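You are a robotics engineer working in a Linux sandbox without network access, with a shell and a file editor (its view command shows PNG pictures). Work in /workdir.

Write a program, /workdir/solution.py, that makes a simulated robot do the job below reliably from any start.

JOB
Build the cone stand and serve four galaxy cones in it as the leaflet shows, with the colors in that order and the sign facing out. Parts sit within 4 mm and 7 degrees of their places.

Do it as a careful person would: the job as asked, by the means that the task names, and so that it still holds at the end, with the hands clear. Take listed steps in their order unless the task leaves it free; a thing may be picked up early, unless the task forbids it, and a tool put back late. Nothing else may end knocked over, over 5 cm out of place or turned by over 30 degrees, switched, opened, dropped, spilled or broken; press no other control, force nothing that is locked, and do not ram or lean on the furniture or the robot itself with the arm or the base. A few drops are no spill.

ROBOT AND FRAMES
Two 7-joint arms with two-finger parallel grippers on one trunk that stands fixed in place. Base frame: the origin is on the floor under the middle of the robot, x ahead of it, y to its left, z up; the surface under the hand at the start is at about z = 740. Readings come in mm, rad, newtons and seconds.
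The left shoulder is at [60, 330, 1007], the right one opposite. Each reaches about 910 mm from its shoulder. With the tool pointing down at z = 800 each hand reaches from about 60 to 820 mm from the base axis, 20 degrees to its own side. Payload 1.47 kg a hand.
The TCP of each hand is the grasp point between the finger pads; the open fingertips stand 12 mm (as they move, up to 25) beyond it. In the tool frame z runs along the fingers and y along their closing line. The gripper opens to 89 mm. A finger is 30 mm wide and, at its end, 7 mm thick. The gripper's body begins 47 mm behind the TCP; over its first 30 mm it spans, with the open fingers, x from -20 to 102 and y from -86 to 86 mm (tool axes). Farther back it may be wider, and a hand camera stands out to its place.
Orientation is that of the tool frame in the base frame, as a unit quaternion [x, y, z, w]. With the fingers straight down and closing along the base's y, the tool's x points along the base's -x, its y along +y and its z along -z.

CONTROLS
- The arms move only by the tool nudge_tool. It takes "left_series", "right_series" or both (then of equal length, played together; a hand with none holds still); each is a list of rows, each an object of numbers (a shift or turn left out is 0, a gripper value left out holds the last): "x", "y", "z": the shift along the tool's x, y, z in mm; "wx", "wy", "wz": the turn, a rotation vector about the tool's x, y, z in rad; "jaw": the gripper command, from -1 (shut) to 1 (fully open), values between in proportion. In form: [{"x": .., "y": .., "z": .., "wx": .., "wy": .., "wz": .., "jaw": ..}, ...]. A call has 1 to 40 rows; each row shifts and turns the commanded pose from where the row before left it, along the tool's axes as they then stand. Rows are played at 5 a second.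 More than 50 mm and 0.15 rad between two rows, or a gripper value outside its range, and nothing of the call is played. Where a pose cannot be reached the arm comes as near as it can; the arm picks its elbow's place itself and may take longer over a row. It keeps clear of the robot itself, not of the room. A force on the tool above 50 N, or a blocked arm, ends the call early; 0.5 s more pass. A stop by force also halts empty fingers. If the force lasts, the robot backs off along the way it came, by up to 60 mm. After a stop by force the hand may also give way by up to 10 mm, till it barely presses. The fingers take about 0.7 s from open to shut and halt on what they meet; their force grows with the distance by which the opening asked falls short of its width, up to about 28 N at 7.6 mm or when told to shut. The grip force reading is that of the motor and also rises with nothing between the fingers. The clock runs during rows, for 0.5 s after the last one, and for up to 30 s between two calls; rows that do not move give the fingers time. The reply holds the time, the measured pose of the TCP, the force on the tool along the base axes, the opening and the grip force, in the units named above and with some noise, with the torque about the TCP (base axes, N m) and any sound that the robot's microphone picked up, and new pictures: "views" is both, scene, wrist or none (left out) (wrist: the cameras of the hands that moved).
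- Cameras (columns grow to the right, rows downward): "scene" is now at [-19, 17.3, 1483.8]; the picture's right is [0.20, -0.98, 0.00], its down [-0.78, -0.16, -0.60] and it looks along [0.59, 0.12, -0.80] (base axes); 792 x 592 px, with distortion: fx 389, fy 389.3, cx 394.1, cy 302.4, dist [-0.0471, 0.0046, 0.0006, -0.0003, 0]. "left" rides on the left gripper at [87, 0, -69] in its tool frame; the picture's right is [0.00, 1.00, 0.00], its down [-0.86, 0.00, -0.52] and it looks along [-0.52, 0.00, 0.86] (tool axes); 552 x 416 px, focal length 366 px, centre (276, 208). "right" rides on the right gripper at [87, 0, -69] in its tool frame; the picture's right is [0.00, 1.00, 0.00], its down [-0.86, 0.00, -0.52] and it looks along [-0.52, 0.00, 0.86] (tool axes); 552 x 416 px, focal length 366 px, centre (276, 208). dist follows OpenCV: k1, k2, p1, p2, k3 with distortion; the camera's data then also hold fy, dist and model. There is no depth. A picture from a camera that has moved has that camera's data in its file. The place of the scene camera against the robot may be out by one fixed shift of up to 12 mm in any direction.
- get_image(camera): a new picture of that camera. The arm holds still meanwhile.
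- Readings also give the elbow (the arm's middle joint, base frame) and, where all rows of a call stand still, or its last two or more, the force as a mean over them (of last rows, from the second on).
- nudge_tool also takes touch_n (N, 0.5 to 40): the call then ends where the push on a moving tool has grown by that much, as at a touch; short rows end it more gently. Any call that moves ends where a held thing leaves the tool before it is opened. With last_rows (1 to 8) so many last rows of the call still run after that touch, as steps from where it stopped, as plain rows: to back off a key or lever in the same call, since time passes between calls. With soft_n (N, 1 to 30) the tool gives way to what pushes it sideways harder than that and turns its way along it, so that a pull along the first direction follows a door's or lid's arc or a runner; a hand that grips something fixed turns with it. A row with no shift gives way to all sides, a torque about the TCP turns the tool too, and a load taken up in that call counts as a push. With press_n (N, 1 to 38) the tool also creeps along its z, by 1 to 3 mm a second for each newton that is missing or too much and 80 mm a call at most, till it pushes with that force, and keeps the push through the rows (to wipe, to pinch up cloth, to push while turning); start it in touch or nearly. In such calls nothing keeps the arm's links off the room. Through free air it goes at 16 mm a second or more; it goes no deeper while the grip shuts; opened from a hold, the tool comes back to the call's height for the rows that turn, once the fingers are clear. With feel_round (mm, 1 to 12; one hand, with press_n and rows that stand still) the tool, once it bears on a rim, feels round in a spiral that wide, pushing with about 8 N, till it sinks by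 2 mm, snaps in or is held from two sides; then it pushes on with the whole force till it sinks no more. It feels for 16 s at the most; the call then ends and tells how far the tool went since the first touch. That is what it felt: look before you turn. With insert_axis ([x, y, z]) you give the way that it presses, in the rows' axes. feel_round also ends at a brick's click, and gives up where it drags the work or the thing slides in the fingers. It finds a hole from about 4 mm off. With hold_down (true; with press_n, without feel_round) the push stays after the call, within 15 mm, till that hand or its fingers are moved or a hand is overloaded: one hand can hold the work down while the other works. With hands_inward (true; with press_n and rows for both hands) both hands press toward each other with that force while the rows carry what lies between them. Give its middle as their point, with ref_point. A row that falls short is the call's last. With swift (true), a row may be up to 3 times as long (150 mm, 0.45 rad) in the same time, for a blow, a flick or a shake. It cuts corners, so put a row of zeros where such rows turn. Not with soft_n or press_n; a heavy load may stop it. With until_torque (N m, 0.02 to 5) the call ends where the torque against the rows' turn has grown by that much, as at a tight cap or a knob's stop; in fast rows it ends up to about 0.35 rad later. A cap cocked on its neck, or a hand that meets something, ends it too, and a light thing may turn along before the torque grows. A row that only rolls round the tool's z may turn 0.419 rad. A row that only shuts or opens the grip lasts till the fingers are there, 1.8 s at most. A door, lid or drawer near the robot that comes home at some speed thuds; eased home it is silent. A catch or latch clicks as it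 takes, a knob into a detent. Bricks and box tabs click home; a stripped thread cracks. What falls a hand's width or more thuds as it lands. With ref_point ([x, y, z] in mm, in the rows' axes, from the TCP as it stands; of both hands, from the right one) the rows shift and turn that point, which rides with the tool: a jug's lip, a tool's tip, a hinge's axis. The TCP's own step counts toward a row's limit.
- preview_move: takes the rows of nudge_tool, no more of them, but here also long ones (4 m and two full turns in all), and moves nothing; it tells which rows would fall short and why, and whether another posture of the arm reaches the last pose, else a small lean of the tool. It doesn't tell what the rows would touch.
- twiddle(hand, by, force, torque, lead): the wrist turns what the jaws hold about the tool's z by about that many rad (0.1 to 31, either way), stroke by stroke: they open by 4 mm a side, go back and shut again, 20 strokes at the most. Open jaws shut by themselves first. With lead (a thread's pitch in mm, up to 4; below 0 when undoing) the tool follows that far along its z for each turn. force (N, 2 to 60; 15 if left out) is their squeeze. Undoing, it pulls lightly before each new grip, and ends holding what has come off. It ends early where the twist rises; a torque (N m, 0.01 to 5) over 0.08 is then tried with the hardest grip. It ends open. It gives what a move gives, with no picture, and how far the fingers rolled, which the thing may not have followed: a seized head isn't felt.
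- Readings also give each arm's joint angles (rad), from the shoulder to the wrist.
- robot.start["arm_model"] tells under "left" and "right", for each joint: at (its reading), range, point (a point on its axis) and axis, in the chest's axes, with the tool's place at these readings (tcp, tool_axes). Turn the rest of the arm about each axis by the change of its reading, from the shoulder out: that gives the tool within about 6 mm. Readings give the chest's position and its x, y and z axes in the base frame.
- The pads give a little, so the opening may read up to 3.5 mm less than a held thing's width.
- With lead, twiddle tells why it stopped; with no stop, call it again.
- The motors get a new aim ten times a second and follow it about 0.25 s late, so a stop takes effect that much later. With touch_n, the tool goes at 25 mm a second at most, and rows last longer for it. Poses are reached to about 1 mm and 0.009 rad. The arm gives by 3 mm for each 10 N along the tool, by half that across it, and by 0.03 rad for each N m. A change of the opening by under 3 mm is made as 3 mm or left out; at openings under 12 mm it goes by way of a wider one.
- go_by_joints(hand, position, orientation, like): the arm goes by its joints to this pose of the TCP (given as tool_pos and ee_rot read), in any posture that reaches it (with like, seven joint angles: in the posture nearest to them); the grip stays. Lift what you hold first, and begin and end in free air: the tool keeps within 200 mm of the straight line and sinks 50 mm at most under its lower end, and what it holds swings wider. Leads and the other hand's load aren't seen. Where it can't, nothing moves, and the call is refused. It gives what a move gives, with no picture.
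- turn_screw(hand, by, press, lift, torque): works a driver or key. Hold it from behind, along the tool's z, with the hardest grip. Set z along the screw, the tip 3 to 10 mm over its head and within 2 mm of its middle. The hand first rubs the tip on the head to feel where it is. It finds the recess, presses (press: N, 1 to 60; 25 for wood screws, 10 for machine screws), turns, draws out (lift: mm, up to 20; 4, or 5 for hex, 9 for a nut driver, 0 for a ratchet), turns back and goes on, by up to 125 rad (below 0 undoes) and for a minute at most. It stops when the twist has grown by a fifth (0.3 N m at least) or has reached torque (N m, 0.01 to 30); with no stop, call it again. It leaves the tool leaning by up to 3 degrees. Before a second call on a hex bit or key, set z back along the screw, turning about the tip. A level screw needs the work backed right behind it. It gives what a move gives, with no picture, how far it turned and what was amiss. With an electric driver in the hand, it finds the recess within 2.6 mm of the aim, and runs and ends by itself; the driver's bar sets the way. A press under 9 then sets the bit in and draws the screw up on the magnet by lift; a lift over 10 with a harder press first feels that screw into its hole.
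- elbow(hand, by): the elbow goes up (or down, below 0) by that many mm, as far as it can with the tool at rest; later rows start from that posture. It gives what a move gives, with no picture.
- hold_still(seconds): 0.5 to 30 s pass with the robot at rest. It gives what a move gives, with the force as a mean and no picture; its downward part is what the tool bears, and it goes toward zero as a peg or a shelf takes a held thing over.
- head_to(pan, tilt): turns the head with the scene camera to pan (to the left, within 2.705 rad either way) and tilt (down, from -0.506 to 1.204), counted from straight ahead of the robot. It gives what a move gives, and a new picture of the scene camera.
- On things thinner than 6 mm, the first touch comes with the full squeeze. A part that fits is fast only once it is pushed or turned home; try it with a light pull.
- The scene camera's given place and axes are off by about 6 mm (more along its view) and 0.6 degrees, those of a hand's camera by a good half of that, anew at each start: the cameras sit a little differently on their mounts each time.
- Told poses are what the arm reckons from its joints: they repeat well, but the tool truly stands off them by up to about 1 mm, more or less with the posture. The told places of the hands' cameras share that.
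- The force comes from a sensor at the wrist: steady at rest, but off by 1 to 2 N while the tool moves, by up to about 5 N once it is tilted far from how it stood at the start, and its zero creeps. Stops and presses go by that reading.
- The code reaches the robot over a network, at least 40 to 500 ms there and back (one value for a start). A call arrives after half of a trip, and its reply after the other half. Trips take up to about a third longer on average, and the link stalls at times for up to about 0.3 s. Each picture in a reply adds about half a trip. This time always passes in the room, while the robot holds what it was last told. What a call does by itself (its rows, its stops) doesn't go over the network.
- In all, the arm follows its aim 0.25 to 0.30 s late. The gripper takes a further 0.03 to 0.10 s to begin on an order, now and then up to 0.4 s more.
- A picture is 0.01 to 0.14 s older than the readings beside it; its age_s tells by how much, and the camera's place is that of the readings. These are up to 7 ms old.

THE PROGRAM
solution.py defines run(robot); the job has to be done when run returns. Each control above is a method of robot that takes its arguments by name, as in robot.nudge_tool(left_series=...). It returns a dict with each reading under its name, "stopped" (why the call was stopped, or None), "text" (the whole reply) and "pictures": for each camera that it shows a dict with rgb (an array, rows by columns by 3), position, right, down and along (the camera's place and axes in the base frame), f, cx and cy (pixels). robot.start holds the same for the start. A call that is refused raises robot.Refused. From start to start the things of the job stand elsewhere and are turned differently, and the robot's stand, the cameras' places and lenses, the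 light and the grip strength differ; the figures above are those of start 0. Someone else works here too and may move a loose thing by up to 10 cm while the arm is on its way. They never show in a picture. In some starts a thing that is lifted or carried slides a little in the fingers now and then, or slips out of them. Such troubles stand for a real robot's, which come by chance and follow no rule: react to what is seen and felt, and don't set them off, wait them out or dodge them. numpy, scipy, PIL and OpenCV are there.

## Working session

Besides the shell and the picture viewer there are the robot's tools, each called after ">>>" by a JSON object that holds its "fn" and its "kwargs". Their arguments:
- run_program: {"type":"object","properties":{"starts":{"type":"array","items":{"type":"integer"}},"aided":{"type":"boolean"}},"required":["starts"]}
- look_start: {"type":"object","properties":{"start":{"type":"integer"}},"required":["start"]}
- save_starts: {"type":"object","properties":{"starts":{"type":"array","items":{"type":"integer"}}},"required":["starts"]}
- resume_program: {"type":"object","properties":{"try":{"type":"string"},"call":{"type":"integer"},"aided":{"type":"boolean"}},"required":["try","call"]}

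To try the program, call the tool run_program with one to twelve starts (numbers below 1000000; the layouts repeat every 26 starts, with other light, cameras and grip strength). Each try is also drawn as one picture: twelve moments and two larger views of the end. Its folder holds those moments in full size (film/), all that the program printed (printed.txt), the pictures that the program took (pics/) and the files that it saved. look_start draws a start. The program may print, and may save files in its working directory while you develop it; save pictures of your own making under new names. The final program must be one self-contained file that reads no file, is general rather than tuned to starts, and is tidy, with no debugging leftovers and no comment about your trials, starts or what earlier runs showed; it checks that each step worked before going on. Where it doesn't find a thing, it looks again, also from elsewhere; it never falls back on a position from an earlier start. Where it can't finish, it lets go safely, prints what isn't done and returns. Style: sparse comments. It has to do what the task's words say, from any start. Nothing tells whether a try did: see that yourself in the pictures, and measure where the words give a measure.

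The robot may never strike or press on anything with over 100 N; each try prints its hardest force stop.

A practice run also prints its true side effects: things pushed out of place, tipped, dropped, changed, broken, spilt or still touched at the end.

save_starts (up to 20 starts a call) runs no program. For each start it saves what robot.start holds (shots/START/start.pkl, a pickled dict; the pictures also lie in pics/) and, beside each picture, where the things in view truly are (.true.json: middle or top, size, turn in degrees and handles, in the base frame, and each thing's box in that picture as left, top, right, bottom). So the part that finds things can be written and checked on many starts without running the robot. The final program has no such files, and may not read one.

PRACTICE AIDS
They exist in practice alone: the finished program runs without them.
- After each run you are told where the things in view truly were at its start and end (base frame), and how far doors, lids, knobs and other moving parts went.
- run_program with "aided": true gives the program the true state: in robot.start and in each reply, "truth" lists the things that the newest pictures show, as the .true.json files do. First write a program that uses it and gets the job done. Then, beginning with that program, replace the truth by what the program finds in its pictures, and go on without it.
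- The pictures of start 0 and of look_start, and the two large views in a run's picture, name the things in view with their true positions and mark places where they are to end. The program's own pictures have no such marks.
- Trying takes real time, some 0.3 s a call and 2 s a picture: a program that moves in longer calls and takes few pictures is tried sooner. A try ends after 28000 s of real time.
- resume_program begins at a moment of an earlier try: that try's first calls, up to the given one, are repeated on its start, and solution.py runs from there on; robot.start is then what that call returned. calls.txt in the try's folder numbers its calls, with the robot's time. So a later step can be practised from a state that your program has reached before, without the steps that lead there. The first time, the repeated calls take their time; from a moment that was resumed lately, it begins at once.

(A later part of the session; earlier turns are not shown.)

```bash
cd /workdir/dev; ls; wc -l src/*.py; cat src/a_geometry.py src/b_models.py
```

```text
build.py
cal.pkl
cfg.py
data.py
e1.py
e2.py
e3.py
ed.py
h.py
job0.py
lib.py
mk.sh
mont.py
notes.txt
ortho.py
sheet.py
src
src_bak5
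src_bak6
src_bak7
src_old
stock.pkl
t_all.py
t_arm.py
t_ball.py
t_block.py
t_board.py
t_cal.py
t_cal2.py
t_cal3.py
t_cone.py
t_cue.py
t_end.py
t_ev.py
t_far.py
t_feas.py
t_grip.py
t_log.py
t_map.py
t_ncc.py
t_nip.py
t_opt.py
t_over.py
t_over2.py
t_page.py
t_plan.py
t_prof.py
t_q.py
t_reach.py
t_rel.py
t_search.py
t_shape.py
t_shape2.py
t_show.py
t_sign.py
t_stock.py
t_sum.py
t_survey.py
t_sweep.py
t_tmp.py
t_true.py
t_truth.py
t_waf.py
t_weigh.py
t_weighall.py
t_x.py
t_y.py
t_zoom.py
true_worlds.pkl
worlds.pkl
x1.py
x2.py
xlib.py
  145 src/a_geometry.py
  181 src/b_models.py
  249 src/c_vision.py
  182 src/d_search.py
  259 src/e_arm.py
  217 src/f_grips.py
  260 src/g_table.py
  373 src/h_job.py
 1866 total
"""Builds the cone stand and serves four galaxy cones in it. Lengths are in mm."""
import collections
import contextlib
import itertools

import cv2
import numpy as np
from scipy.optimize import least_squares, linear_sum_assignment
from scipy.spatial.transform import Rotation

TABLE = 740.0
UP = np.array([0.0, 0.0, 1.0])
HANDS = ("left", "right")


class Trouble(Exception):
    """Something didn't go as planned; the step is to be looked at and tried again."""


class NoWay(Trouble):
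    """The hand has no clear way on, and has touched nothing."""


class Stuck(Exception):
    """The job can't be finished."""


# ---------------------------------------------------------------- geometry

def unit(v):
    v = np.asarray(v, float)
    return v / np.maximum(np.linalg.norm(v, axis=-1, keepdims=True), 1e-12)


def pose(R=np.eye(3), p=(0, 0, 0)):
    R, p = np.asarray(R, float), np.asarray(p, float)
    T = np.zeros(np.broadcast_shapes(R.shape[:-2], p.shape[:-1]) + (4, 4))
    T[..., :3, :3], T[..., :3, 3], T[..., 3, 3] = R, p, 1
    return T


def shift(x=0, y=0, z=0):
    return pose(p=np.stack(np.broadcast_arrays(x, y, z), -1))


def turn(axis, degrees):
    v = np.radians(np.asarray(degrees, float))[..., None] * np.eye(3)["xyz".index(axis)]
    return pose(Rotation.from_rotvec(v.reshape(-1, 3)).as_matrix().reshape(v.shape + (3,)))


def twist(d):
    return pose(Rotation.from_rotvec(d[3:6]).as_matrix(), d[:3])


def untwist(T):
    return np.r_[T[:3, 3], Rotation.from_matrix(T[:3, :3]).as_rotvec()]


def inverse(T):
    R = np.swapaxes(T[..., :3, :3], -1, -2)
    return pose(R, -(R @ T[..., :3, 3:])[..., 0])


def carry(T, points):
    return np.asarray(points) @ np.swapaxes(T[..., :3, :3], -1, -2) + T[..., None, :3, 3]


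def moved(T, by):
    return pose(p=by) @ T


def frame(z, x, p=(0, 0, 0)):
    z, x = unit(z), np.asarray(x, float)
    x = unit(x - z * (x @ z) + 1e-6 * np.cross(z, [0.3, 0.5, 0.8]))
    return pose(np.c_[x, np.cross(z, x), z], p)


def heading(v):
    return np.degrees(np.arctan2(v[..., 1], v[..., 0]))


def angle(u, v):
    return np.degrees(np.arccos(np.clip((unit(u) * unit(v)).sum(-1), -1, 1)))


def distance(A, B):
    return np.linalg.norm(A[..., :3, 3] - B[..., :3, 3], axis=-1)


def grid(*axes):
    return np.stack(np.meshgrid(*axes, indexing="ij"), -1).reshape(-1, len(axes)).astype(float)


def ring(radius, z=0.0, count=24, x=0.0, y=0.0):
    a = np.arange(count) * 2 * np.pi / count
    return np.c_[x + radius * np.cos(a), y + radius * np.sin(a), np.full(count, z)]


def spaced(low, high, step):
    return np.linspace(low, high, max(2, int(np.ceil((high - low) / step)) + 1))


def scattered(points, count):
    """Some of the points, as far from each other as may be."""
    chosen, gaps = [], np.linalg.norm(points - points.mean(0), axis=1)
    for _ in range(count):
        chosen.append(points[gaps.argmax()])
        gaps = np.minimum(gaps if len(chosen) > 1 else np.inf, np.linalg.norm(points - chosen[-1], axis=1))
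    return np.array(chosen)


class Box:
    def __init__(self, x, y, z, corner=0.0):
        self.low, self.high = np.array([x, y, z], float).T
        self.corners = np.unique(np.vstack([
            ring(corner, h, 16, a, b) for a in (x[0] + corner, x[1] - corner)
            for b in (y[0] + corner, y[1] - corner) for h in z]), axis=0)

    def gap(self, points):
        d = np.maximum(self.low - points, points - self.high)
        return np.linalg.norm(np.maximum(d, 0), axis=-1) + np.minimum(d.max(-1), 0)

    def skin(self, step):
        points = grid(*[spaced(a, b, step) for a, b in zip(self.low, self.high)])
        return points[self.gap(points) > -1e-6]


class Lathe:
    """A convex body of revolution about z, given as (height, radius) pairs."""

    def __init__(self, *profile):
        self.h, self.r = np.array(sorted(profile), float).T
        self.low = np.array([-self.r.max(), -self.r.max(), self.h[0]])
        self.high = np.array([self.r.max(), self.r.max(), self.h[-1]])
        self.corners = np.vstack([ring(r, h, 48) for h, r in profile])

    def gap(self, points):
        r, h = np.hypot(points[..., 0], points[..., 1]), points[..., 2]
        slope = np.diff(self.r) / np.diff(self.h)
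        side = ((r[..., None] - self.r[:-1] - slope * (h[..., None] - self.h[:-1])) / np.hypot(1, slope)).max(-1)
        return np.maximum(side, np.maximum(self.h[0] - h, h - self.h[-1]))

    def skin(self, step):
        rings = [(np.interp(h, self.h, self.r), h) for h in spaced(self.h[0], self.h[-1], step)]
        return np.vstack([ring(r, h, max(6, int(6.3 * r / step))) for r, h in rings])
# ---------------------------------------------------------------- what the things look like

class Model:
    """solids: convex pieces, of which the first few are shown as an outline; rims: (loop, normal, cue) of inner
    edges; probes: for a flat thing, points on it and points beside it."""

    def __init__(self, cue, solids, rims=(), shown=None, probes=None, edge=None):
        self.cue, self.edge, self.solids, self.rims, self.shown = cue, edge or cue, solids, rims, solids[:shown]
        self.skin = np.vstack([s.skin(5.0) for s in solids])
        self.radius = np.linalg.norm(self.skin, axis=1).max()
        self.shell = scattered(self.skin, 160)
        self.bounds = grid(*zip(self.skin.min(0), self.skin.max(0)))
        if probes is None:
            self.hull = scattered(np.vstack([s.corners for s in self.shown]), 32)
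            probes = scattered(np.vstack([s.skin(3.0) for s in self.shown]), 40) * [0.6, 0.6, 0.8], None
        self.core, self.beside = probes


def loop(x, y, z):
    return np.array([[x[0], y[0], z], [x[1], y[0], z], [x[1], y[1], z], [x[0], y[1], z]], float)


def plate(x, y, z, holes=()):
    """Probes of a plate with wide holes at these x."""
    def patch(margin):
        return grid(spaced(x[0] - margin, x[1] + margin, 24), spaced(y[0] - margin, y[1] + margin, 24), [z])

    inside, outside = patch(-4), patch(9)
    outside = outside[Box(x, y, (z - 1, z + 1)).gap(outside) > 0]
    for hole in holes:
        inside = inside[np.hypot(inside[:, 0] - hole, inside[:, 1]) > 22.5]
        outside = np.vstack([outside, ring(9, z, 4, hole)])
    return inside, outside


PILLAR_X, CONE_X, ROW_Y, SLOT_Y = (-148, 148), (-102, -34, 34, 102), 14, -42
RACK_X, WAFER_X, BLOCK_X = (-111, -37, 37, 111), (-35, 1, 37, 73), (-135.5, -83.5)
COLOURS = {"blue": (-0.41, -0.86), "pink": (0.44, -0.58), "black": (-0.15, -0.46), "purple": (0.22, -0.90)}
FIXTURES = ("leaflet", "base", "cone board", "topping board")
FLAT = (*FIXTURES, "rail", "sign")
TWO_ENDED = ("pillar", "wafer", "rail")
SOLID = ("ball", "cone", "pillar")
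LEAFLET_DOTS = (96.3, 120.5, 144.7, 168.8)
FLIP = turn("z", 180)
LEAN = np.radians(28.0)
PAGE = frame([-np.cos(LEAN), 0, np.sin(LEAN)], [0, -1, 0], [0, 0, 2])

MODELS = {
    "base": Model("wood", [Box((-170, 170), (-58, 58), (-9, 9), 10)],
                  [(ring(5.5, 9, 24, x, ROW_Y), UP, "dark") for x in PILLAR_X + CONE_X]
                  + [(loop((-45.75, 45.75), (SLOT_Y - 3.5, SLOT_Y + 3.5), 9), UP, "dark")],
                  probes=plate((-170, 170), (-58, 58), 9)),
    "rail": Model("wood", [Box((-165, 165), (-27, 27), (-4, 4), 10)],
                  [(ring(5.6, 4, 24, x), UP, "any") for x in PILLAR_X]
                  + [(ring(20.5, 4, 48, x), UP, "any") for x in CONE_X],
                  probes=plate((-165, 165), (-27, 27), 4, CONE_X)),
    "sign": Model("sign", [Box((-45, 45), (-3, 3), (-26, 26))], [(loop((-45, 45), (-3, 3), 26), UP, "any")], edge="any"),
    "pillar": Model("wood", [Lathe((-33, 11), (-21, 11), (-16, 9)), Lathe((-16, 9), (16, 9)),
                             Lathe((16, 9), (21, 11), (33, 11)),
                             Lathe((-42, 3.8), (-40, 5), (-33, 5)), Lathe((33, 5), (40, 5), (42, 3.8))],
                    [(ring(5, 40 * end, 24), UP * end, "light") for end in (1, -1)], shown=3),
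    "cone": Model("cone", [Lathe((-57.5, 1.8), (-56, 3.4), (50, 24.2), (57.5, 25.1))],
                  [(ring(25.1, 57.5, 48), UP, "any"), (ring(22.6, 57.5, 48), UP, "dark")]),
    "ball": Model("ball", [Lathe((-22.5, 16), (-13.5, 26), (-11, 26.7), (-2, 25.5), (4, 24.5), (11, 21.9), (17, 17.7),
                                 (21, 12.7), (23.3, 7.7))], [(ring(7.4, 23.3, 32), UP, "dark")]),
    "wafer": Model("any", [Lathe((-37.5, 5.5), (37.5, 5.5))], [(ring(5.5, 37.5, 24), UP, "cap")]),
    "cone board": Model("any", [Box((-155, 155), (22, 78), (62, 68), 8), Box((-165, 165), (-90, 91), (0, 6), 8),
                                Box((-155, 155), (22, 78), (6, 12)),
                                *[Box((x - 4, x + 4), (24, 76), (6, 62)) for x in (-150, 150)],
                                *[Box((x - 5, x + 5), (-86, -17), (6, 20)) for x in (-68, 68)],
                                *[Box((x - 5, x + 5), y, (20, 26)) for x in (-68, 68) for y in ((-86, -80), (-23, -17))]],
                        [(ring(16, 68, 40, x, 50), UP, "any") for x in RACK_X], shown=1),
    "topping board": Model("metal", [Box((-160, 119.5), (4, 76), (6, 9), 10), Box((-166, 166), (-82, 83), (0, 6), 8),
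                                     Box((-156, -63), (-64, -32), (6, 18)), Box((-51, 89), (-64, -32), (6, 30)),
                                     Box((134, 158), (-68, 38), (6, 18))],
                           [(ring(5.6, 18, 24, x, -48), UP, "dark") for x in BLOCK_X], shown=1,
                           probes=plate((-160, 119.5), (4, 76), 9)),
    "leaflet": Model("paper", [Box((0, 202), (-212, 212), (0, 3))]
                     + [Box((h * np.tan(LEAN), 202), (-212, 212), (h, h + 19)) for h in range(0, 250, 19)],
                     [(carry(PAGE, loop((-212, 212), (0, 297), 0)), PAGE[:3, 2], "paper")], shown=0,
                     probes=(carry(PAGE, grid(spaced(-207, 207, 23), [5, 12, 85], [0])),
                             np.vstack([grid([-12, -5], spaced(-200, 200, 40), [0]),
                                        carry(PAGE, grid([-226, -218, 218, 226], [5, 20, 35, 50], [0]))]))),
}


class Thing:
    def __init__(self, kind, T, colour=None):
        self.kind, self.T, self.colour, self.model = kind, T, colour, MODELS[kind]

    def __str__(self):
        return f"{self.colour} {self.kind}" if self.colour else self.kind

    @property
    def p(self):
        return self.T[:3, 3]

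    @property
    def axis(self):
        return self.T[:3, 2]

    def at(self, T):
        return Thing(self.kind, T, self.colour)

    def alike(self, T):
        """Of the poses in which the thing looks as it does at T, the one that is turned most like its own."""
        if self.kind in TWO_ENDED and T[:3, 2] @ self.axis < 0:
            T = T @ turn("x", 180)
        if self.kind == "rail" and T[:3, 0] @ self.T[:3, 0] < 0:
            T = T @ FLIP
        return T if self.kind in FLAT else frame(T[:3, 2], self.T[:3, 0], T[:3, 3])

    def gap(self, points):
        local = (points - self.p) @ self.T[:3, :3]
        return np.min([s.gap(local) for s in self.model.solids], 0)


def clearance(points, things, limit=20.0):
    """Distance of each point from the table and the things, up to a limit."""
    flat = points.reshape(-1, 3)
    gaps = np.minimum(flat[:, 2] - TABLE, limit)
    low, high = flat.min(0), flat.max(0)
    for thing in things:
        extent = carry(thing.T, thing.model.bounds)
        a, b = extent.min(0) - limit, extent.max(0) + limit
        if (a < high).all() and (b > low).all():
            near = np.flatnonzero(flat[:, 2] < b[2])
            near = near[((flat[near] > a) & (flat[near] < b)).all(1)]
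            if len(near):
                gaps[near] = np.minimum(gaps[near], thing.gap(flat[near]))
    return gaps.reshape(points.shape[:-1])


# ---------------------------------------------------------------- the gripper

OPEN = 88.9
CAMERA = frame([-0.517, 0, 0.856], [0, 1, 0], [87, 0, -70])
HAND_BODY = [Box((-22, 22), (-54, 54), (-75, -47)), Box((-30, 30), (-54, 54), (-110, -75)),
             Box((-38, 38), (-54, 54), (-175, -110)), Box((-57, -30), (-22, 22), (-130, -76)),
             Box((72, 112), (-15, 15), (-112, -62)), Box((38, 75), (-7, 7), (-135, -95))]


def fingertip(gap):
    """How far the fingertips stand beyond the TCP at this opening."""
    return np.sqrt(55.0 ** 2 - (gap / 2 - 9) ** 2) - 30.0


def finger_boxes(gap):
    tip, g = fingertip(gap), gap / 2
    boxes = [((-15.5, 15.5), (g, g + 7), (tip - 18, tip)), ((-15.5, 15.5), (g, g + 10), (tip - 37, tip - 18)),
             ((-15.5, 15.5), (g, g + 18), (tip - 46, tip - 37)), ((-12, 12), (g + 2, g + 26), (tip - 54, tip - 46)),
             ((-12, 12), (g + 2, g + 35), (tip - 64, tip - 54)), ((-7, 7), (g + 10, g + 43), (-90, tip - 64))]
    return [Box(x, sorted(side * np.array(y)), z) for x, y, z in boxes for side in (1, -1)]


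def outer_skin(boxes, step):
    points = np.vstack([box.skin(step) for box in boxes])
    points = points[np.min([box.gap(points) for box in boxes], 0) > -1e-6]
    return points[np.unique((points / (0.45 * step)).round(), axis=0, return_index=True)[1]]


BODY_SKIN = outer_skin(HAND_BODY, 19.0)
FINGER_SKIN = np.vstack([outer_skin(finger_boxes(0)[0:4:2], 9.5), outer_skin(finger_boxes(0)[4::2], 16.0)])
FINGER_SKIN[:, 2] -= fingertip(0)
SKIN_MARGIN = np.r_[np.tile(np.where(FINGER_SKIN[:, 2] < -38, 2.0, 0.0), 2), np.full(len(BODY_SKIN), 5.0)]


def hand_skin(gap):
    """Points on the gripper in the tool frame, for one opening or many."""
    gap = np.asarray(gap, float)[..., None]
    finger = FINGER_SKIN + np.stack([0 * gap, gap / 2, fingertip(gap)], -1)
    body = np.broadcast_to(BODY_SKIN, gap.shape[:-1] + BODY_SKIN.shape)
    return np.concatenate([finger, finger * [1, -1, 1], body], -2)


HAND_CORNERS = np.unique([(hand_skin(gap) @ ring(1, rise, 16).T).argmax(0) for gap in (10, 55, OPEN)
                          for rise in (0, 0.3, 0.7, 1.5, 5)])


def hand_room(T, gap, things, limit=15.0):
    return (clearance(carry(T, hand_skin(gap)), things, limit + 5) - SKIN_MARGIN).min(-1)
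```

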